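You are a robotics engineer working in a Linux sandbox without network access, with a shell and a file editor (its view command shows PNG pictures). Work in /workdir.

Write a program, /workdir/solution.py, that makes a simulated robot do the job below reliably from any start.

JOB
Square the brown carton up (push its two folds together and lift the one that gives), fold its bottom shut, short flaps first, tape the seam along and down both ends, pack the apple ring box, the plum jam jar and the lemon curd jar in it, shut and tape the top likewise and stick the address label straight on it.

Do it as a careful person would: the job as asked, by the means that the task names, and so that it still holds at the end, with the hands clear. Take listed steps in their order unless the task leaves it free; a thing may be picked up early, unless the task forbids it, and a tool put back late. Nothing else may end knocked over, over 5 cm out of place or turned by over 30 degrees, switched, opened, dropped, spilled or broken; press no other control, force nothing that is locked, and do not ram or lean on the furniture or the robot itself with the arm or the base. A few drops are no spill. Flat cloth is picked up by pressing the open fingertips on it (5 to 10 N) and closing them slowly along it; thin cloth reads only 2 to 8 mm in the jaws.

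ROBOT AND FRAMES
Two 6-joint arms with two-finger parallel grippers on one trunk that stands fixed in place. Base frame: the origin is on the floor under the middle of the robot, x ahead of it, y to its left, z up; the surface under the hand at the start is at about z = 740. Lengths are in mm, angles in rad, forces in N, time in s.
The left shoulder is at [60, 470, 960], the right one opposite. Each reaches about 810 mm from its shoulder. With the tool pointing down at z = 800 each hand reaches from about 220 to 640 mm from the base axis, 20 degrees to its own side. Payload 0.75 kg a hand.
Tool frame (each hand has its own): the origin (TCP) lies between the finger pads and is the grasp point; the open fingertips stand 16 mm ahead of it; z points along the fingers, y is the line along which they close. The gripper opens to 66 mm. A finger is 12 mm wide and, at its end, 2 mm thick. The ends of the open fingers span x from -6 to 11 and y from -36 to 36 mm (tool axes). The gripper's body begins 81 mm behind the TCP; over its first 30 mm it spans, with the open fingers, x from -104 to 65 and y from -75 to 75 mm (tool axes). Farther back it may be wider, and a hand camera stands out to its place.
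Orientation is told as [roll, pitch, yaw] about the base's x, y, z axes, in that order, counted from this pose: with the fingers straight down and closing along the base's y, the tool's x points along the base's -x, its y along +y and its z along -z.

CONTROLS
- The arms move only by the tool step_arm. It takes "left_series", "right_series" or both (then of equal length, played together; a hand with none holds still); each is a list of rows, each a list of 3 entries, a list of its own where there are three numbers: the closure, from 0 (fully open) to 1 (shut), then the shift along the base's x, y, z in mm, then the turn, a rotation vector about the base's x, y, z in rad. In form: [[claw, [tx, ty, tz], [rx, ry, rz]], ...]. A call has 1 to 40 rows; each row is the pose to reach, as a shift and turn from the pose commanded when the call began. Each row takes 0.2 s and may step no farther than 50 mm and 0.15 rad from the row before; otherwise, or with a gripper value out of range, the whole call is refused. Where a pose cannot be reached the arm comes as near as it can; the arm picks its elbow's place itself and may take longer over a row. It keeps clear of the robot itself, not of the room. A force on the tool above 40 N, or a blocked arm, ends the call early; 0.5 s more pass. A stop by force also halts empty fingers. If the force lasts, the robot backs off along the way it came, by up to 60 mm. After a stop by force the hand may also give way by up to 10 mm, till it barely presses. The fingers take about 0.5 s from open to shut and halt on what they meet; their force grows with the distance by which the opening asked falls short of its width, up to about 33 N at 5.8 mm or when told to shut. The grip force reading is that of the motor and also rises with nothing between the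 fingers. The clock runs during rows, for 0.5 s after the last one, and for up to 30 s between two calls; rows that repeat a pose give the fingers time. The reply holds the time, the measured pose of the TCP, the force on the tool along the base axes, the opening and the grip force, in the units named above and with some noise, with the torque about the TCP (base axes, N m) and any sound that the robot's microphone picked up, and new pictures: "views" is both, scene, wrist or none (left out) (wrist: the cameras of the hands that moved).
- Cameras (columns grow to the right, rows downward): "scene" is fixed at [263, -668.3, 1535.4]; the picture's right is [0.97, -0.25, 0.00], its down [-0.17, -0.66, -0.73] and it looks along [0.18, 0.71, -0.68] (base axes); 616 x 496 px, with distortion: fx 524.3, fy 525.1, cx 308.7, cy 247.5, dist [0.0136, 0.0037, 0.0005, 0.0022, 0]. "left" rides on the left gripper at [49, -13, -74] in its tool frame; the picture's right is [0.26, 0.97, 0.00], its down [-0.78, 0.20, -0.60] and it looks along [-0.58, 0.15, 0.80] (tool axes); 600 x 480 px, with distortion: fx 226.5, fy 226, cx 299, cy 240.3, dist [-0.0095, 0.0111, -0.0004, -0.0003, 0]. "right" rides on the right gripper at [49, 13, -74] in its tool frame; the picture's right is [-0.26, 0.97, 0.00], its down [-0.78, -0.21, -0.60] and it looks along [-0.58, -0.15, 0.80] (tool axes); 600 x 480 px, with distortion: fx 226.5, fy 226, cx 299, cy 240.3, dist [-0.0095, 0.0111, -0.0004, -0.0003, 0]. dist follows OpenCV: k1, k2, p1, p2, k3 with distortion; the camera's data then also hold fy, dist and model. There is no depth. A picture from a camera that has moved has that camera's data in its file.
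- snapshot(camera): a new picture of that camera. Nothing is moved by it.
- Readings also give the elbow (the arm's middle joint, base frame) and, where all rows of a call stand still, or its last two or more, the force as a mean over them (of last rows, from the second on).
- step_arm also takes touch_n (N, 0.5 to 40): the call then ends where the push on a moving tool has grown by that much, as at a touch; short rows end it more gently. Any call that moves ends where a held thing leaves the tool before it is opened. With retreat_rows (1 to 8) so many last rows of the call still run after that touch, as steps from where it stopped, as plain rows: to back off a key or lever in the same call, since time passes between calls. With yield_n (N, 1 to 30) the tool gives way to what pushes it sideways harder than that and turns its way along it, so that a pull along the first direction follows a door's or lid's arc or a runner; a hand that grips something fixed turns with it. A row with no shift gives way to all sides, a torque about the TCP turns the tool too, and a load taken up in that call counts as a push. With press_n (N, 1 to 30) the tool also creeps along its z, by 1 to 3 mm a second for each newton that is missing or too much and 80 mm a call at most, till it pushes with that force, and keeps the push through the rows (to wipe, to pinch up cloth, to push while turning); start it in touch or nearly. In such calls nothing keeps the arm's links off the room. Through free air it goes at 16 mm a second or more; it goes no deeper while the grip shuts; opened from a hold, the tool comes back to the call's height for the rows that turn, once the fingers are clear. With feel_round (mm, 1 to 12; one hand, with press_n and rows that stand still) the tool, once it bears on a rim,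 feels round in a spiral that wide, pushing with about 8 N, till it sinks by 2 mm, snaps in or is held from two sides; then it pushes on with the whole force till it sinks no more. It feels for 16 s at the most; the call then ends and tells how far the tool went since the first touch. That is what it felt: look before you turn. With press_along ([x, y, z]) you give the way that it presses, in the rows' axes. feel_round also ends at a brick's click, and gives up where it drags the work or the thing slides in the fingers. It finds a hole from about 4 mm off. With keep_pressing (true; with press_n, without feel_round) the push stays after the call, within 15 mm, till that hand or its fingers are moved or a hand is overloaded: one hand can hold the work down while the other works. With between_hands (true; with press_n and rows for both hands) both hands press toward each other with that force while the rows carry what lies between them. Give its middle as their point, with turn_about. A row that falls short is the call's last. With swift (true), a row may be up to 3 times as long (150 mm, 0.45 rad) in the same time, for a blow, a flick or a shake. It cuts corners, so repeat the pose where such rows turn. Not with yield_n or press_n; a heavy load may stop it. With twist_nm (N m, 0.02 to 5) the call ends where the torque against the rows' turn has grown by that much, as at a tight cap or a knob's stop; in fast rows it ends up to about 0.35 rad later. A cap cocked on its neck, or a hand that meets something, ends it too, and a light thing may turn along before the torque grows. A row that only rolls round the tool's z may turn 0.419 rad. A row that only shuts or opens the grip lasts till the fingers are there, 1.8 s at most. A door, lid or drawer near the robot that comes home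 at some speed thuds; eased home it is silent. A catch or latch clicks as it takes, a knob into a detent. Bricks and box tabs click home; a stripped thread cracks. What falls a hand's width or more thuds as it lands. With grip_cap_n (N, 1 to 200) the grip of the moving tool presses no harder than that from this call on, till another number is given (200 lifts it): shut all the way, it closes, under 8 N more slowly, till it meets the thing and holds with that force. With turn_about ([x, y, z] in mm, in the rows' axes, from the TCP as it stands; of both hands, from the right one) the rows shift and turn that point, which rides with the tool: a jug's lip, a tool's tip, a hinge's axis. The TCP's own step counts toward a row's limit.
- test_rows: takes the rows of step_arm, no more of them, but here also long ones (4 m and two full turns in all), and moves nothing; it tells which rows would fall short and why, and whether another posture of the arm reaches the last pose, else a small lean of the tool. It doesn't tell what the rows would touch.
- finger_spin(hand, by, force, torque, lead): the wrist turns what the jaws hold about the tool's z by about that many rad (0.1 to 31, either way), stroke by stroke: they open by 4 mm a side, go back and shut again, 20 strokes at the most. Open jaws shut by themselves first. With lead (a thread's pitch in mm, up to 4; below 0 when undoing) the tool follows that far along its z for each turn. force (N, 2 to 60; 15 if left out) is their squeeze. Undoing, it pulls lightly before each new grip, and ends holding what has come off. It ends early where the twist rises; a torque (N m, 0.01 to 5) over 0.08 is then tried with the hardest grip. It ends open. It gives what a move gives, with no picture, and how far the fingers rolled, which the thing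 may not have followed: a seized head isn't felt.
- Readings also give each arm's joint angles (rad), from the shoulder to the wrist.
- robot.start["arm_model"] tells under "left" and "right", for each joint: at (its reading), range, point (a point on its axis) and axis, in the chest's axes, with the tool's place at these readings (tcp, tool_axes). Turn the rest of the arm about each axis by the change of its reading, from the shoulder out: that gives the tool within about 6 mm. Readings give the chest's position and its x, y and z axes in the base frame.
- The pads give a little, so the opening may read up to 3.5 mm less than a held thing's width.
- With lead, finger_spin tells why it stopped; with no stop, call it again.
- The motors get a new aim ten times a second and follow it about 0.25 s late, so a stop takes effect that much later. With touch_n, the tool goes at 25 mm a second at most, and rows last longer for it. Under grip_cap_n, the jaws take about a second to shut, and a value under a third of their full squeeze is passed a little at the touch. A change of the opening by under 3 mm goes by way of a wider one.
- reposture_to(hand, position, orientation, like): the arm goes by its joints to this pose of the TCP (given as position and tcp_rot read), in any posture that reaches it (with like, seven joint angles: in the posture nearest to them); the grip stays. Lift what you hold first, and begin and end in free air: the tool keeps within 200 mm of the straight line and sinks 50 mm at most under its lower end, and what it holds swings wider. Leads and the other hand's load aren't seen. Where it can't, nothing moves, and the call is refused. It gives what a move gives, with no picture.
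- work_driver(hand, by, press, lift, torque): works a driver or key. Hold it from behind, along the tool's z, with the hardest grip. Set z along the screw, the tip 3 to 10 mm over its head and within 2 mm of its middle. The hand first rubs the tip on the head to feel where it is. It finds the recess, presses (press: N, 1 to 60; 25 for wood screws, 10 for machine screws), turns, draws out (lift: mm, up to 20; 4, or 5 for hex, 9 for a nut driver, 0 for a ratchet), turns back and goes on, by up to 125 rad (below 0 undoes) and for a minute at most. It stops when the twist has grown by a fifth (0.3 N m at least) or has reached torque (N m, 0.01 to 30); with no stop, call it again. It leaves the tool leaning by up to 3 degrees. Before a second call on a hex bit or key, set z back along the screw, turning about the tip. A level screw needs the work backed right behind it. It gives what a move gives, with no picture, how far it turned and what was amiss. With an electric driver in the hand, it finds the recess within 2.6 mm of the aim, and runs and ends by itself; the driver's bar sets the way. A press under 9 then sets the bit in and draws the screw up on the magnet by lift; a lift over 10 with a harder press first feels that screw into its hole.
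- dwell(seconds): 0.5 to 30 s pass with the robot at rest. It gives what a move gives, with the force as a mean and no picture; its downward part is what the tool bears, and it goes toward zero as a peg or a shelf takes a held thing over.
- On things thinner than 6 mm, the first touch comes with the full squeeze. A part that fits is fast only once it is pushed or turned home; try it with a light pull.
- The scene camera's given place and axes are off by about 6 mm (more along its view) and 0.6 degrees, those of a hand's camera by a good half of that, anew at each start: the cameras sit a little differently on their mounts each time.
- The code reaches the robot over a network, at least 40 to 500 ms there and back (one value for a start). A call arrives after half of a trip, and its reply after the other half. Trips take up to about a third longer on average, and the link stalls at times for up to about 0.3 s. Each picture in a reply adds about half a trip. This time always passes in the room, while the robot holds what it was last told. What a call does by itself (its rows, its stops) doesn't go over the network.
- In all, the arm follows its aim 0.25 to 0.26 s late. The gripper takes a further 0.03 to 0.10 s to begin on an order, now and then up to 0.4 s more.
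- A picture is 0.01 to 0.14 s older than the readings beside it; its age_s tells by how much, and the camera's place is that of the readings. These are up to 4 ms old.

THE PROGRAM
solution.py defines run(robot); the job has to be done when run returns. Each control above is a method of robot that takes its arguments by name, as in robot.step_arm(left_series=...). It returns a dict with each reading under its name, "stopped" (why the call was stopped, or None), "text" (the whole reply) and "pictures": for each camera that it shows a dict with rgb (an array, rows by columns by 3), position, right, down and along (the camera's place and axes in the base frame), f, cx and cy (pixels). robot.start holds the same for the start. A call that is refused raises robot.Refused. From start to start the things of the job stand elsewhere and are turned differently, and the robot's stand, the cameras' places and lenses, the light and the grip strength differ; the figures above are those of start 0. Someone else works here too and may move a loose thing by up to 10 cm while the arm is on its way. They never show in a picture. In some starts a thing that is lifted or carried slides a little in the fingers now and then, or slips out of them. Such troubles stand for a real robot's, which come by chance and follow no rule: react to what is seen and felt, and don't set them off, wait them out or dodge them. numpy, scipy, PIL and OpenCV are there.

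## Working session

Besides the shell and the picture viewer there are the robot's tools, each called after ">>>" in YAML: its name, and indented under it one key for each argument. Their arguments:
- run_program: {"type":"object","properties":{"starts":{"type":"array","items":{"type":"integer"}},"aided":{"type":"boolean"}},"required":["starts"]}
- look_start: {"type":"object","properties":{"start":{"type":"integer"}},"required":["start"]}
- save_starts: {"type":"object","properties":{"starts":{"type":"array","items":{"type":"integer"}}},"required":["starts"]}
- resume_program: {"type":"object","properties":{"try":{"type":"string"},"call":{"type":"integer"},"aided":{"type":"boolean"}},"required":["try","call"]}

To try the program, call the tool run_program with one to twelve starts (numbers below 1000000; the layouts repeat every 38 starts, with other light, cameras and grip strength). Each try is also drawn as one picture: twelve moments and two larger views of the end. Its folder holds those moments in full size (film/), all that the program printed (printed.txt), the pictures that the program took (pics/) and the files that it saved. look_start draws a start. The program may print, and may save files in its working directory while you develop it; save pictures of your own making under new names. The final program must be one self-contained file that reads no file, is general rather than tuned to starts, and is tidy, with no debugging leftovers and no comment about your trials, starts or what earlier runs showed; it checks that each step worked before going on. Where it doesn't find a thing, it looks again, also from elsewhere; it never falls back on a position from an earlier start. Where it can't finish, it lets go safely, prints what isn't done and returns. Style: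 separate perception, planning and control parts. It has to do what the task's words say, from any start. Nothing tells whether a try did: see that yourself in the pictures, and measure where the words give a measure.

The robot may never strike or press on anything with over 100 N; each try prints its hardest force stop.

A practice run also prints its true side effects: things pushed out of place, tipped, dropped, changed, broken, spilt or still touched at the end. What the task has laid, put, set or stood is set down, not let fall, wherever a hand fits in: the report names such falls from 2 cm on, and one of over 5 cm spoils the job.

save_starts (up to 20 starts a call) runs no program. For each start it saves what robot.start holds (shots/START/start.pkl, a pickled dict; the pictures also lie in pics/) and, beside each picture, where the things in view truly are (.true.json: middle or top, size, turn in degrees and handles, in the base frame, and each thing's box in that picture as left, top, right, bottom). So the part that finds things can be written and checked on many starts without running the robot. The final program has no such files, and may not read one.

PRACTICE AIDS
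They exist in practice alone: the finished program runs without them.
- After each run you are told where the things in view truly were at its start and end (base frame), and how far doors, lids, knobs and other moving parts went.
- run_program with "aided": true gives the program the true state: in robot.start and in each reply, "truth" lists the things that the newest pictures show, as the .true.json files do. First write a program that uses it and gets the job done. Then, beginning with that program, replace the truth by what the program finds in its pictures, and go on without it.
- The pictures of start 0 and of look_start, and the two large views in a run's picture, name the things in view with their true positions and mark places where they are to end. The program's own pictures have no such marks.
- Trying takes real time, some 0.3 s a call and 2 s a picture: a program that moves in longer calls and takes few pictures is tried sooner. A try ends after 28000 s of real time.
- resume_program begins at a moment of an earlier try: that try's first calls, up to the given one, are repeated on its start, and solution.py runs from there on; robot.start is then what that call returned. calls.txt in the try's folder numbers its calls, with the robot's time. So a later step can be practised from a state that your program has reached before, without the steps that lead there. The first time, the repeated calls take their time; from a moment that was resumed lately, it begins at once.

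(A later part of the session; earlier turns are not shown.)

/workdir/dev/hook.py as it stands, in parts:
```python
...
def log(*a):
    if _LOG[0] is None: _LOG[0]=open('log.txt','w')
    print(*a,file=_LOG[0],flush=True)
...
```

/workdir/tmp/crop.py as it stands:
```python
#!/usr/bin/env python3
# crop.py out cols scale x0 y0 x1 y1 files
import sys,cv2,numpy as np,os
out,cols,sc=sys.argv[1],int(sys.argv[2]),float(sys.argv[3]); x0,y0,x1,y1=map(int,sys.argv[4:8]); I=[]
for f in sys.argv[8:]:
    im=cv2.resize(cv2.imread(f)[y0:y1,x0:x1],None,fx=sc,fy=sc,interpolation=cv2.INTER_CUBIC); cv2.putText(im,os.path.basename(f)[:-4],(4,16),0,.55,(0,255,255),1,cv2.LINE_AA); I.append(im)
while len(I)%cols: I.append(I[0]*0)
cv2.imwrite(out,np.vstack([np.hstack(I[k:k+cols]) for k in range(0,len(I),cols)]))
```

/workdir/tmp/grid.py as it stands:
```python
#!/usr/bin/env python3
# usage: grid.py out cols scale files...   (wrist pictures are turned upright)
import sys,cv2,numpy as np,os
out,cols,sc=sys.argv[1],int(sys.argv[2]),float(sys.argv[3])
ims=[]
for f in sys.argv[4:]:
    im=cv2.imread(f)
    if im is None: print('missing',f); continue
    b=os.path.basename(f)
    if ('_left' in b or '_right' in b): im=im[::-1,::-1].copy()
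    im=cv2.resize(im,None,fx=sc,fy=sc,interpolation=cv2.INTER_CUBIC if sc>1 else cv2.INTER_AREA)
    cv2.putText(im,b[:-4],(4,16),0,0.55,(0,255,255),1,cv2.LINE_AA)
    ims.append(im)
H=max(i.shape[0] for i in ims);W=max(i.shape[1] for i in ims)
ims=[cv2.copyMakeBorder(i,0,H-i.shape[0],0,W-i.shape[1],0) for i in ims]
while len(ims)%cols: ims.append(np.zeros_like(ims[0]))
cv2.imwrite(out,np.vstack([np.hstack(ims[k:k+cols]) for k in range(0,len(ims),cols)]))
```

>>> resume_program:
  try: "058_start10"
  call: 69
  aided: true

```text
start 10: the program ran to its end; ended at 567 s after 249 calls; force stops 1, the hardest at 48 N; side effects: pc gun is still touched; picture: runs/060_start10/film.png
truly, at the start (base frame, mm): brown carton middle [379.0, -35.0, 744.0], turned -100.0 degrees; apple ring box middle [358.0, 375.0, 771.0], turned -63.0 degrees; brown carton inside top [338.0, -28.0, 825.0], turned -100.0 degrees; plum jam jar middle [333.0, 234.0, 775.0], turned -9.0 degrees; lemon curd jar middle [422.0, 258.0, 775.0], turned 123.0 degrees; address label middle [595.0, 229.0, 815.0], turned -103.0 degrees; brown carton left wall middle [384.0, -10.0, 750.0], turned to 2.0 degrees (shut 90.0, open 0.0); brown carton left bottom flap middle [300.0, 4.0, 750.0], turned to 0.0 degrees (shut 90.0, open 0.0); brown carton front bottom flap middle [292.0, -21.0, 744.0], turned to 0.0 degrees (shut 90.0, open 0.0); brown carton back wall middle [353.0, -193.0, 753.0], turned to 178.0 degrees (shut 90.0, open 0.0); brown carton left top flap middle [467.0, -25.0, 750.0], turned to 0.0 degrees (shut 90.0, open 0.0); brown carton back bottom flap middle [265.0, -178.0, 753.0], turned to 0.0 degrees (shut 90.0, open 0.0); brown carton front top flap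 middle [467.0, -50.0, 744.0], turned to 0.0 degrees (shut 90.0, open 0.0); brown carton right wall middle [349.0, -218.0, 747.0], turned to 2.0 degrees (shut 90.0, open 0.0); brown carton right bottom flap middle [265.0, -204.0, 747.0], turned to -0.0 degrees (shut 90.0, open 0.0); brown carton back top flap middle [441.0, -208.0, 753.0], turned to 0.0 degrees (shut 90.0, open 0.0)
truly, at the end (base frame, mm): brown carton middle [406.0, -63.0, 871.0], turned 160.0 degrees; apple ring box middle [358.0, 375.0, 771.0], turned -63.0 degrees; brown carton inside top [378.0, -140.0, 913.0], turned 160.0 degrees; plum jam jar middle [333.0, 234.0, 775.0], turned -9.0 degrees; lemon curd jar middle [422.0, 258.0, 775.0], turned 123.0 degrees; address label middle [595.0, 229.0, 815.0], turned -103.0 degrees; blue tape gun middle [455.0, -441.0, 773.0], turned 8.0 degrees; brown carton front bottom flap middle [392.0, -101.0, 919.0], turned to 90.3 degrees (shut 90.0, open 0.0); brown carton right bottom flap middle [312.0, -117.0, 915.0], turned to 90.0 degrees (shut 90.0, open 0.0); brown carton left bottom flap middle [437.0, -160.0, 915.0], turned to 90.0 degrees (shut 90.0, open 0.0); brown carton back bottom flap middle [357.0, -176.0, 919.0], turned to 89.9 degrees (shut 90.0, open 0.0); brown carton right wall middle [274.0, -102.0, 871.0], turned to 87.6 degrees (shut 90.0, open 0.0); brown carton front top flap middle [406.0, -62.0, 782.0], turned to -1.0 degrees (shut 90.0, open 0.0); brown carton left wall middle [475.0, -176.0, 871.0], turned to 87.6 degrees (shut 90.0, open 0.0); brown carton back wall middle [343.0, -214.0, 871.0], turned to 92.4 degrees (shut 90.0, open 0.0); brown carton right top flap middle [275.0, -102.0, 786.0], turned to 0.3 degrees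 (shut 90.0, open 0.0)
truly, parts that move: brown carton left wall turns from 90 (shut) to 0 (open) degrees: 2 at the start, 2 to 91.6 on the way, 87.6 at the end; brown carton left bottom flap turns from 90 (shut) to 0 (open) degrees: 0 at the start, 0 to 106.8 on the way, 90 at the end; brown carton front bottom flap turns from 90 (shut) to 0 (open) degrees: 0 at the start, -0.1 to 90.3 on the way, 90.3 at the end; brown carton back wall turns from 90 (shut) to 0 (open) degrees: 178 at the start, 88.4 to 178 on the way, 92.4 at the end; brown carton left top flap turns from 90 (shut) to 0 (open) degrees: 0 at the start, 0 to 0 on the way, 0 at the end; brown carton back bottom flap turns from 90 (shut) to 0 (open) degrees: 0 at the start, -1.6 to 90.3 on the way, 89.9 at the end; brown carton front top flap turns from 90 (shut) to 0 (open) degrees: 0 at the start, -4.3 to 0.6 on the way, -1 at the end; brown carton right wall turns from 90 (shut) to 0 (open) degrees: 2 at the start, 2 to 91.6 on the way, 87.6 at the end
FAIL 5 #315 stopped in row 5 (right hand): the force on the tool passed its limit at 48 N (the readings are from tape:2017/put_gun_back:2064/go:1277/go:2307/go:1349/play:1379/send:1395
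```

```bash
cd /workdir; cat > tmp/L <<'E'
#!/bin/bash
# L run from-pattern : compact log
f=$(ls -d /workdir/runs/$1*/log.txt | head -1)
awk -v p="$2" 'p==""||$0~p{on=1} on' $f | sed -e ':a;N;$!ba;s/\n  *T / T/g' | sed -e 's/^  */ /; s/(np.float64([0-9.]*)//; s/(0, 0, 0, 0)/O/g; s/(90, 90, 90, 90)/S/g; s/ lw=\(8[7-9]\|9[0-3]\)\b//' | cut -c1-${W:-220}
E
chmod +x tmp/L; tmp/L 060 '> fold_far_flap'
```

```text
 > fold_far_flap #123 t=301
 carton #126 24 [381 -121 -17 -4] moved [-11 3 0] err [-0.9 -0.7  0.6] share 0.59 n 162 (1, (103, None, 0, 0), O) lb=13 rb=103
 #127 fold_far_f:1938 l[347 -120 909] m[-10 -8 5] F[-1 3 18] g0 r[453 -167 983] m[-0 0 1] F[5 4 2] g66 T[382 -120 871 -18 90] lb=13 rb=103 
 #129 fold_far_f:1938 l[347 -120 909] m[-10 -8 5] F[-1 2 18] g0 r[443 -164 983] m[-1 0 0] F[6 3 0] g66 T[382 -120 871 -18 90] lb=13 rb=103 
 #131 fold_far_f:1940 l[346 -120 909] m[-9 -8 5] F[-2 1 18] g0 r[425 -157 982] m[5 -2 1] F[5 1 -1] g66 T[382 -120 871 -18 90] lb=18 rb=103 
 #133 fold_far_f:1940 l[346 -120 909] m[-9 -7 5] F[-1 0 17] g0 r[416 -157 979] m[-2 2 -2] F[5 1 1] g66 T[381 -122 871 -19 90] lb=26 rb=103 
 #135 fold_far_f:1940 l[346 -120 909] m[-9 -7 5] F[0 2 18] g0 r[403 -151 970] m[-3 1 -2] F[2 -0 4] g66 T[382 -122 871 -19 90] lb=40 rb=103 
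 #137 fold_far_f:1940 l[346 -120 909] m[-9 -7 5] F[-1 1 18] g0 r[390 -148 953] m[-0 1 2] F[1 0 4] g66 T[381 -122 871 -19 90] lb=59 rb=103 
 #139 fold_far_f:1940 l[346 -120 909] m[-9 -7 5] F[-0 1 19] g0 r[383 -146 939] m[-1 1 1] F[3 0 4] g66 T[381 -122 871 -19 90] lb=72 rb=103 
 #141 fold_far_f:1940 l[346 -120 909] m[-9 -7 5] F[-1 2 18] g0 r[380 -145 926] m[-2 1 -1] F[3 0 5] g66 T[381 -122 871 -19 90] lb=83 rb=103 
 #143 fold_far_f:1943 l[346 -120 909] m[-9 -7 5] F[-1 1 17] g0 r[373 -146 901] m[4 3 11] F[2 1 5] g66 T[381 -124 871 -20 90] lb=104 rb=104 
 #145 fold_far_f:1946 l[317 -113 946] m[-8 -5 3] F[2 -7 -1] g0 r[369 -144 900] m[8 1 12] F[0 1 6] g66 T[378 -120 871 -20 90] lb=105 rb=104 
 #147 fold_far_f:1947 l[249 -94 987] m[-7 -4 2] F[1 -7 -1] g0 r[369 -144 899] m[8 1 12] F[-1 0 6] g65 T[378 -120 871 -20 90] lb=106 rb=104 
 < fold_far_flap  [378 -120 871 -20 90] lb=106 rb=104
 > fold_left_flap #148 t=325
 carton #152 24 [375 -120 -21 -1] moved [-6 0 -3] err [-2.2 -0.2 -0.7] share 0.74 n 215 (1, (103, 103, 0, 0), O) lb=106 rb=105
 #153 fold_left_:1959 l[396 -2 961] m[1 0 -2] F[-3 3 1] g66 r[369 -144 899] m[8 1 13] F[0 0 5] g66 T[378 -120 871 -20 90] lb=106 rb=105 
 #155 fold_left_:1964 l[387 -19 956] m[6 5 4] F[-3 6 3] g66 r[369 -144 898] m[8 1 13] F[-1 -3 4] g65 T[377 -120 871 -20 90] fb=8 lb=107 rb=105 
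 #157 fold_left_:1964 l[389 -27 955] m[-1 -1 2] F[-4 8 1] g66 r[369 -145 898] m[8 2 14] F[-0 -3 5] g65 T[378 -126 871 -20 90] fb=11 lb=106 rb=106 bt=3 
 #159 fold_left_:1964 l[384 -42 951] m[-1 -2 -2] F[-4 8 4] g66 r[369 -145 898] m[8 2 14] F[-1 -1 4] g65 T[376 -128 871 -20 90] fb=23 lb=107 rb=106 bt=5 
 carton #163 24 [376 -127 -21 -2] moved [0 -6 -0] err [-0.8  1.8 -1.2] share 0.43 n 139 (1, (103, 103, None, 0), O) fb=23 lb=107 rb=106 bt=6
 carton #163 120 [374 -129 -20 -3] moved [-1 -9 0] err [-2.3 -0.3 -0.3] share 0.43 n 137 (1, (103, 103, None, 0), O) fb=23 lb=107 rb=106 bt=6
 #164 fold_left_:1964 l[377 -63 939] m[-1 -2 -2] F[-4 10 6] g66 r[369 -146 898] m[8 2 14] F[-0 -3 5] g65 T[376 -131 870 -20 90] fb=44 lb=107 rb=106 bt=7 
 #166 fold_left_:1964 l[380 -71 932] m[-7 -1 -7] F[-2 8 9] g66 r[370 -146 897] m[7 3 14] F[0 -2 2] g65 T[375 -138 870 -20 90] fb=48 lb=106 rb=106 bt=10 ft=-4 
 #168 fold_left_:1968 l[379 -74 903] m[-7 -2 -2] F[1 2 12] g66 r[366 -165 1012] m[3 -2 -0] F[1 0 -3] g66 T[374 -142 871 -20 90] fb=81 lb=90 rb=89 bt=4 ft=-4 
 #170 fold_left_:1972 l[378 -73 895] m[-7 -4 2] F[-1 2 13] g66 r[367 -166 1013] m[3 -1 -1] F[1 1 -3] g66 T[374 -141 871 -20 90] fb=90 lb=90 rb=90 bt=4 ft=-3 
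 < fold_left_flap  [374 -141 871 -20 90] fb=90 lb=90 rb=90 bt=4 ft=-3
 > fold_right_flap #171 t=359
 carton #175 24 [374 -139 -21 -3] moved [0 -10 -1] err [ 0.7  2.2 -0.7] share 0.45 n 122 (1, (None, None, 93, 0), O) fb=90 lb=90 rb=90 bt=4 ft=-3
 carton #175 120 [375 -140 -21 -3] moved [1 -11 -1] err [ 1.2  1.3 -0.6] share 0.48 n 130 (1, (None, None, 93, 0), O) fb=90 lb=90 rb=90 bt=4 ft=-3
 #176 fold_right:1987 l[378 -73 895] m[-7 -4 2] F[1 1 14] g66 r[334 -240 981] m[2 -3 3] F[-3 -2 -1] g40 T[374 -142 871 -20 90] fb=90 lb=90 rb=90 bt=4 ft=-3 
 #178 fold_right:1987 l[378 -73 895] m[-7 -4 2] F[1 0 15] g66 r[343 -224 983] m[-0 0 1] F[-2 -2 -1] g40 T[374 -142 871 -20 90] fb=90 lb=90 rb=90 bt=4 ft=-3 
 #180 fold_right:1987 l[378 -73 895] m[-7 -4 2] F[0 5 16] g66 r[351 -211 978] m[-2 4 0] F[-4 -7 1] g40 T[374 -140 871 -20 90] bb=11 fb=90 lb=90 rb=90 bt=4 ft=-3 
 #182 fold_right:1987 l[379 -72 895] m[-7 -5 2] F[-1 4 15] g66 r[356 -195 972] m[-2 1 -4] F[-3 -7 4] g40 T[374 -140 871 -20 90] bb=29 fb=90 lb=90 rb=90 bt=4 ft=-3 
 #184 fold_right:1987 l[379 -72 895] m[-7 -5 2] F[1 3 16] g66 r[360 -181 958] m[-2 -2 -3] F[1 -2 7] g40 T[374 -140 871 -20 90] bb=48 fb=90 lb=90 rb=90 bt=3 ft=-3 
 #186 fold_right:1989 l[378 -73 895] m[-7 -4 2] F[2 2 14] g66 r[360 -175 939] m[1 -1 1] F[1 0 9] g40 T[374 -140 871 -20 90] bb=74 fb=90 lb=90 rb=90 bt=3 ft=-3 
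 #188 fold_right:1989 l[378 -73 895] m[-7 -4 2] F[-1 5 15] g66 r[361 -173 927] m[1 0 -2] F[-1 -3 14] g39 T[374 -140 871 -20 90] bb=90 fb=90 lb=90 rb=90 bt=3 ft=-3 
 < fold_right_flap  [374 -140 871 -20 90] bb=90 fb=90 lb=90 rb=90 bt=3 ft=-3
 > hand_over #189 t=386
 carton #192 24 [374 -140 -20 -4] moved [-1 1 1] err [0.4 0.8 0. ] share 0.64 n 162 (1, S, O) bb=90 fb=90 lb=90 rb=90 bt=3 ft=-3
 #193 hand_over:2001 l[381 -55 971] m[-1 1 1] F[1 -0 -3] g66 r[361 -172 927] m[1 -1 -2] F[-0 -0 13] g39 T[374 -140 871 -20 90] bb=90 fb=53 lb=90 rb=90 bt=2 ft=-3 
 #195 hand_over:2003 l[359 -89 1009] m[0 0 2] F[4 -6 -0] g66 r[361 -172 927] m[1 -1 -2] F[1 -0 13] g39 T[374 -140 871 -20 90] bb=90 fb=53 lb=90 rb=90 bt=2 ft=-3 
 #197 hand_over:2005 l[353 -104 981] m[0 -0 1] F[-1 3 1] g66 r[361 -172 927] m[1 -1 -2] F[-0 -1 13] g39 T[374 -140 871 -20 90] bb=90 fb=53 lb=90 rb=90 bt=2 ft=-3 
 #199 hand_over:2005 l[348 -118 955] m[-0 -2 -0] F[-2 5 1] g66 r[361 -172 927] m[1 -1 -2] F[0 -1 13] g39 T[374 -140 871 -20 90] bb=90 fb=56 lb=90 rb=90 bt=2 ft=-3 
 #201 hand_over:2005 l[347 -130 935] m[-4 -1 -4] F[-2 7 3] g66 r[361 -172 927] m[1 -1 -2] F[-1 -2 14] g39 T[374 -140 871 -20 90] bb=90 fb=81 lb=90 rb=90 bt=2 ft=-2 
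 #203 hand_over:2007 l[343 -131 927] m[-0 1 -4] F[0 0 20] g66 r[361 -172 927] m[1 -1 -2] F[2 1 11] g39 T[374 -140 871 -20 90] bb=90 fb=90 lb=90 rb=90 bt=2 ft=-2 
 #205 hand_over:2008 l[342 -132 927] m[1 2 -4] F[-0 1 21] g66 r[345 -211 1001] m[3 0 4] F[1 0 -3] g40 T[374 -142 871 -20 90] bb=90 fb=90 lb=90 rb=90 bt=4 ft=-3 
 < hand_over  [374 -142 871 -20 90] bb=90 fb=90 lb=90 rb=90 bt=4 ft=-3
< fold_shut  [374 -142 871 -20 90] bb=90 fb=90 lb=90 rb=90 bt=4 ft=-3
== 5 tape the bottom #206 t=407 real=357
> tape #206 t=407
 > take_gun #206 t=407
 find #210 tape gun [458 -442 9] err [ 1.   0.1 -0.1] true [457 -442 9 769 0]
 #211 take_gun:2030 l[342 -132 927] m[1 2 -4] F[0 0 21] g66 r[431 -463 780] m[0 1 2] F[-3 0 3] g46
 #212 take_gun:2031 l[342 -132 927] m[1 2 -4] F[0 1 20] g66 r[432 -463 752] m[-1 1 0] F[-2 -1 3] g46
 #213 take_gun:2033 l[342 -132 927] m[1 2 -4] F[1 1 22] g66 r[432 -463 752] m[-1 1 1] F[-3 0 1] g22
 #214 take_gun:2035 l[342 -132 927] m[1 2 -4] F[1 1 21] g66 r[430 -461 776] m[1 -2 2] F[3 0 -11] g22
 in hand #215 (array([-0.8, -1.7, -1. ]), array([ 2. , -2.7, -1.1]))
 #216 take_gun:2037 l[342 -132 927] m[1 2 -4] F[1 0 21] g66 r[429 -461 906] m[2 -2 2] F[1 0 -5] g22
 < take_gun  [374 -142 871 -20 90] bb=90 fb=90 lb=90 rb=90 bt=4 ft=-3
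 > run_tape #216 t=432
 in hand #219 (array([ 0.1,  0.4, -0.2]), array([-0.5, -0.3, -0.1]))
 carton #222 24 [371 -142 -20 -3] moved [-2 -3 0] err [-2.  -0.7  0.1] share 0.70 n 73 (1, S, O) bb=90 fb=90 lb=90 rb=90 bt=3 ft=-3
 #223 run_tape:2094 l[342 -132 927] m[1 2 -4] F[0 0 21] g66 r[537 -184 1037] m[2 1 5] F[8 3 -4] g22 T[374 -142 871 -20 90] bb=90 fb=90 lb=90 rb=90 bt=3 ft=-3 roller true [131 -9 -47] seen [133 -2 -50] slant 3/1
 #226 roll_to:2086 l[342 -132 927] m[1 2 -4] F[0 1 20] g66 r[530 -180 1041] m[-0 1 1] F[8 3 -3] g22 T[374 -142 871 -20 90] bb=90 fb=90 lb=90 rb=90 bt=3 ft=-3 roller true [121 -7 -42] seen [126 -1 -46] slant 3/1
 txt #229 heard: rip
 #229 roll_to:2086 l[342 -133 927] m[1 2 -4] F[0 1 21] g66 r[505 -169 1046] m[-5 2 0] F[13 1 -4] g23 T[374 -140 871 -20 90] bb=90 fb=90 lb=90 rb=90 bt=3 ft=-3 roller true [121 -4 -43] seen [124 1 -46] slant -6/-8
 txt #232 heard: rip
 #232 roll_to:2086 l[342 -133 927] m[2 2 -4] F[-0 1 21] g66 r[504 -169 1068] m[-5 2 -0] F[7 -2 -7] g23 T[374 -140 871 -20 90] bb=90 fb=90 lb=90 rb=90 bt=3 ft=-3 roller true [121 -2 -21] seen [121 1 -22] slant -6/-7
 txt #235 heard: rip
 #235 roll_to:2086 l[342 -133 927] m[2 2 -4] F[-0 1 21] g66 r[504 -168 1088] m[-6 1 1] F[5 -3 -7] g23 T[374 -140 871 -20 90] bb=90 fb=90 lb=90 rb=90 bt=3 ft=-3 roller true [121 -2 -1] seen [124 2 -4] slant -6/-8
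 txt #238 heard: rip
 #238 roll_to:2086 l[342 -133 927] m[2 2 -4] F[-0 1 21] g66 r[517 -172 1105] m[3 -6 -8] F[-7 -3 -7] g22 T[374 -140 871 -20 90] bb=90 fb=90 lb=90 rb=90 bt=3 ft=-3 roller true [107 5 19] seen [111 13 15] slant 2/0
 #241 roll_to:2086 l[342 -133 927] m[2 2 -4] F[0 0 21] g66 r[516 -177 1107] m[2 2 5] F[7 3 -3] g22 T[374 -140 871 -20 90] bb=90 fb=90 lb=90 rb=90 bt=3 ft=-3 roller true [114 -2 19] seen [117 6 17] slant 0/-1
 in hand #244 (array([1.2, 0.4, 2.5]), array([ 0. , -3.3,  0. ]))
 #245 roll_to:2086 l[342 -133 927] m[2 2 -4] F[-1 -0 21] g66 r[494 -165 1111] m[0 0 2] F[6 3 -2] g22 T[374 -140 871 -20 90] bb=90 fb=90 lb=90 rb=90 bt=3 ft=-3 roller true [96 -7 23] seen [98 0 20] slant -2/-4
 #248 roll_to:2086 l[342 -133 927] m[2 2 -4] F[-0 0 21] g66 r[499 -168 1102] m[-1 -2 -6] F[2 0 13] g22 T[374 -140 871 -20 90] bb=90 fb=90 lb=90 rb=90 bt=2 ft=-3 roller true [96 -8 15] seen [100 1 12] slant -0/-2
 txt #251 heard: rip
 #251 roll_to:2086 l[341 -133 927] m[2 2 -4] F[-1 1 22] g66 r[446 -151 1103] m[3 1 -7] F[5 1 11] g22 T[374 -140 871 -20 90] bb=90 fb=90 lb=90 rb=90 bt=2 ft=-3 roller true [49 -12 15] seen [52 -4 12] slant -3/-5
 #254 run_tape:2108 l[340 -134 951] m[3 3 2] F[1 -3 -3] g66 r[445 -150 1104] m[3 -0 -8] F[4 1 11] g22 T[374 -138 871 -20 90] bb=90 fb=90 lb=90 rb=90 ft=-3 roller true [48 -11 15] seen [51 -3 12] slant -3/-5
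 #257 run_tape:2110 l[383 -79 953] m[1 -2 2] F[-1 -0 1] g0 r[445 -150 1104] m[4 -0 -8] F[4 0 9] g22 T[374 -138 871 -20 90] bb=90 fb=90 lb=90 rb=90 ft=-3 roller true [46 -9 15] seen [51 -3 12] slant -3/-5
 #260 run_tape:2111 l[386 -83 927] m[-2 2 -7] F[-0 -0 21] g0 r[444 -150 1103] m[4 -1 -7] F[4 1 8] g22 T[374 -138 871 -20 90] bb=90 fb=90 lb=90 rb=90 ft=-3 roller true [46 -9 15] seen [50 -3 12] slant -3/-5
 txt #263 heard: snap, rip
 #263 roll_to:2086 l[386 -83 927] m[-2 3 -7] F[1 -0 23] g0 r[405 -133 1104] m[3 -1 -6] F[5 2 8] g22 T[374 -138 871 -20 90] bb=90 fb=90 lb=90 rb=90 ft=-3 roller true [5 -9 15] seen [10 -2 12] slant -4/-5
 #266 roll_to:2086 l[386 -83 927] m[-2 3 -7] F[1 -1 23] g0 r[365 -119 1104] m[1 -1 -7] F[4 1 9] g22 T[374 -138 871 -20 90] bb=90 fb=90 lb=90 rb=90 ft=-3 roller true [-33 -9 15] seen [-29 -2 13] slant -5/-7
 txt #269 heard: rip
 #269 roll_to:2086 l[386 -83 927] m[-2 3 -7] F[0 -0 23] g0 r[323 -104 1105] m[-1 0 -7] F[3 2 9] g22 T[374 -138 871 -20 90] bb=90 fb=90 lb=90 rb=90 ft=-3 roller true [-73 -10 15] seen [-68 -2 13] slant -7/-9
 #272 roll_to:2086 l[386 -84 927] m[-2 3 -7] F[1 -0 24] g0 r[268 -87 1095] m[10 4 2] F[0 2 -2] g22 T[374 -138 871 -20 90] bb=90 fb=90 lb=90 rb=90 ft=-3 roller true [-121 -15 4] seen [-117 -10 3] slant -10/-11
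 #275 roll_to:2086 l[386 -84 927] m[-2 3 -7] F[-1 0 23] g0 r[243 -70 1091] m[2 0 7] F[-1 -2 -4] g22 T[374 -138 871 -20 90] bb=90 fb=90 lb=90 rb=90 ft=-3 roller true [-126 -10 2] seen [-122 -3 1] slant -18/-20
 #278 roll_to:2086 l[386 -84 927] m[-2 3 -7] F[-0 0 22] g0 r[187 -48 1082] m[-11 -1 -2] F[0 -1 -3] g22 T[374 -138 871 -20 90] bb=90 fb=90 lb=90 rb=90 ft=-3 roller true [-129 -7 10] seen [-123 3 11] slant -39/-41
 #281 roll_to:2086 l[386 -84 927] m[-2 3 -7] F[-1 1 22] g0 r[144 -37 1027] m[-4 3 -0] F[0 -0 -2] g22 T[374 -138 871 -20 90] bb=90 fb=90 lb=90 rb=90 ft=-3 roller true [-136 -11 -19] seen [-129 -3 -16] slant -54/-57
 in hand #284 (array([ 0.4,  0.7, -0.2]), array([-0.8,  0.5,  0.4]))
 txt #285 heard: snap, rip
 #285 roll_to:2086 l[386 -84 927] m[-2 3 -7] F[0 0 22] g0 r[162 -43 1030] m[-0 2 4] F[-7 8 -4] g22 T[374 -138 871 -20 90] bb=90 fb=90 lb=90 rb=90 ft=-3 roller true [-123 -7 -23] seen [-114 2 -18] slant -51/-55
 #288 roll_to:2086 l[386 -83 927] m[-2 3 -6] F[0 1 22] g0 r[163 -41 1017] m[-2 -0 0] F[-5 3 -1] g22 T[374 -138 871 -20 90] bb=90 fb=90 lb=90 rb=90 ft=-3 roller true [-123 -5 -36] seen [-116 3 -33] slant -51/-54
 txt #291 heard: rip
 #291 roll_to:2086 l[386 -83 927] m[-2 3 -6] F[0 -0 22] g0 r[165 -42 1004] m[-1 1 -0] F[-5 2 -2] g23 T[374 -138 871 -20 90] bb=90 fb=90 lb=90 rb=90 ft=-3 roller true [-124 -4 -52] seen [-116 3 -49] slant -50/-52
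 #294 roll_to:2086 l[386 -83 927] m[-2 3 -6] F[0 0 23] g0 r[185 -50 1021] m[-2 0 0] F[-6 6 -6] g23 T[374 -138 871 -20 90] bb=90 fb=90 lb=90 rb=90 ft=-3 roller true [-121 -5 -48] seen [-110 6 -44] slant -41/-46
 txt #297 heard: snap
 #297 roll_to:2086 l[386 -83 927] m[-2 3 -6] F[-0 0 22] g0 r[198 -55 1031] m[1 -1 -0] F[-6 6 -5] g23 T[374 -138 871 -20 90] bb=90 fb=90 lb=90 rb=90 ft=-3 roller true [-125 -4 -47] seen [-113 7 -44] slant -35/-39
 #300 roll_to:2086 l[386 -83 927] m[-2 3 -6] F[0 0 23] g0 r[212 -61 1040] m[3 -3 -1] F[-6 4 -5] g23 T[374 -138 871 -20 90] bb=90 fb=90 lb=90 rb=90 ft=-3 roller true [-128 -4 -45] seen [-115 7 -43] slant -29/-33
 #303 roll_to:2086 l[386 -84 927] m[-2 3 -6] F[-1 1 23] g0 r[163 -44 1025] m[-1 1 -2] F[1 -3 -4] g23 T[374 -138 871 -20 90] bb=90 fb=90 lb=90 rb=90 ft=-3 roller true [-163 -4 -54] seen [-152 5 -50] slant -34/-38
 #306 run_tape:2123 l[386 -84 927] m[-2 3 -6] F[-1 0 22] g0 r[148 -36 1116] m[1 -2 -2] F[1 -4 -6] g23 T[374 -138 871 -20 90] bb=90 fb=90 lb=90 rb=90 ft=-3 roller true [-170 -2 41] seen [-159 7 45] slant -38/-42
 < run_tape  [374 -138 871 -20 90] bb=90 fb=90 lb=90 rb=90 ft=-3
 #309 tape:2016 l[384 -23 988] m[0 2 2] F[4 -5 -0] g0 r[148 -36 1116] m[1 -3 -2] F[0 -3 -5] g23
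 > put_gun_back #309 t=544
 #312 put_gun_ba:2059 l[383 -22 990] m[1 1 0] F[1 -2 -1] g0 r[430 -462 778] m[1 -0 1] F[-2 0 -0] g22
 in hand #313 (array([-0.3, -0.4,  2.3]), array([-0.6, -1.7, -0.9]))
 #314 put_gun_ba:2062 l[383 -22 991] m[1 1 -0] F[2 -2 -2] g0 r[429 -462 769] m[1 -2 2] F[-1 0 -1] g22
 txt #315 stops so far: 1, the hardest at 48 N | stopped in row 5 (right hand): the force on the tool passed its limit at 48 N (the readings are from after the stop); the commanded pose is now the measured one
 #315 put_gun_ba:2064 l[382 -22 991] m[1 1 -1] F[-1 1 1] g0 r[428 -462 755] m[0 0 0] F[1 2 4] g22
FAIL stopped in row 5 (right hand): the force on the tool passed its limit at 48 N (the readings are from after the stop); the commanded pose is now the measured one tape:2017/put_gun_back:2064/go:1277/go:2307/go:1349/pl
```

```bash
cd /workdir; mkdir -p data/r060; cp runs/060_start10/{views.pkl,log.txt} data/r060/; ls runs/060_start10/pics | grep png | tail -62 | tr '\n' ' '; grep -n "snap" runs/060_start10/calls.txt | head
```

```text
248_scene.png 249_right.png 251_scene.png 252_right.png 254_scene.png 255_right.png 257_scene.png 258_right.png 260_scene.png 261_right.png 263_scene.png 264_right.png 266_scene.png 267_right.png 268_right.png 270_scene.png 271_right.png 273_scene.png 274_right.png 276_scene.png 277_right.png 279_scene.png 280_right.png 282_scene.png 283_right.png 285_scene.png 286_right.png 288_scene.png 289_right.png 291_scene.png 292_right.png 294_scene.png 295_right.png 297_scene.png 298_right.png 300_scene.png 301_right.png 303_scene.png 304_right.png 306_scene.png 307_right.png 308_right.png 310_scene.png 311_right.png 313_scene.png 314_right.png 316_scene.png 317_right.png 319_scene.png 320_right.png 322_scene.png 323_right.png 325_scene.png 326_right.png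 328_scene.png 329_right.png 331_scene.png 332_right.png 337_right.png 340_scene.png 341_left.png 342_right.png 1:1 0.4 s snapshot
6:6 10.4 s snapshot
9:9 23.1 s snapshot
11:11 26.2 s snapshot
14:14 36.5 s snapshot
16:16 39.8 s snapshot
19:19 51.0 s snapshot
21:21 54.3 s snapshot
24:24 65.9 s snapshot
26:26 74.7 s snapshot
```

```bash
cd /workdir; P=runs/060_start10/pics; python3 tmp/crop.py tmp/a.png 4 1.6 170 160 420 400 $P/{257,266,276,285,288,291,297,307,310,319,331,340}_scene.png 2>&1 | head; python3 tmp/grid.py tmp/b.png 4 0.65 $P/{252,264,277,286,289,292,298,301,308,314,323,332}_right.png
```

```text
[ WARN:0@0.149] global loadsave.cpp:275 findDecoder imread_('runs/060_start10/pics/307_scene.png'): can't open/read file: check file path/integrity
Traceback (most recent call last):
  File "/workdir/tmp/crop.py", line 6, in <module>
    im=cv2.resize(cv2.imread(f)[y0:y1,x0:x1],None,fx=sc,fy=sc,interpolation=cv2.INTER_CUBIC); cv2.putText(im,os.path.basename(f)[:-4],(4,16),0,.55,(0,255,255),1,cv2.LINE_AA); I.append(im)
                  ~~~~~~~~~~~~~^^^^^^^^^^^^^
TypeError: 'NoneType' object is not subscriptable
```

View /workdir/tmp/a.png

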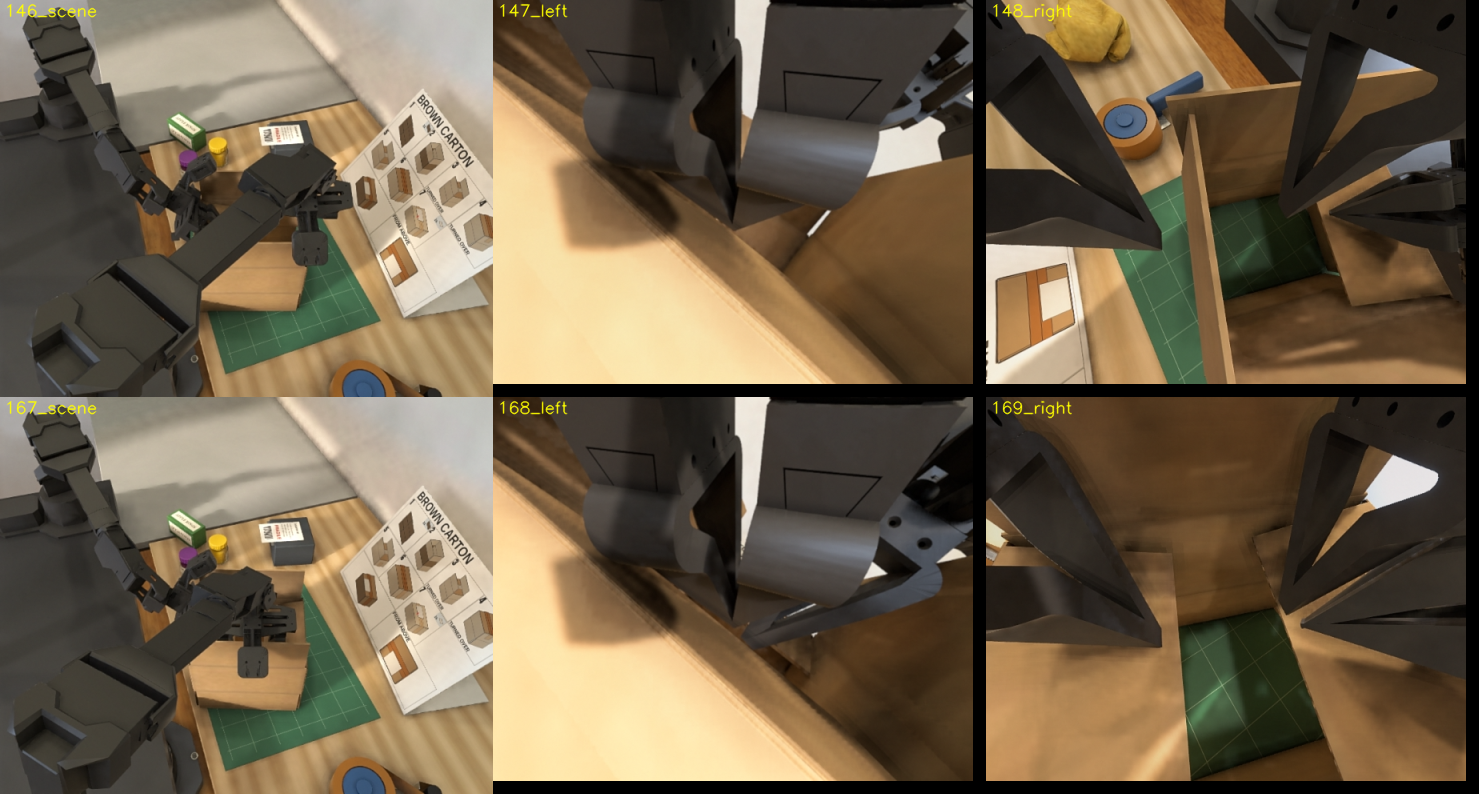

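```bash
cd /workdir; P=runs/060_start10/pics; python3 tmp/crop.py tmp/a.png 4 1.5 180 170 420 400 $P/{266,276,285,288,291,297,306,310,319,328,331,340}_scene.png 2>&1 | head
```

```text
(no output)
```

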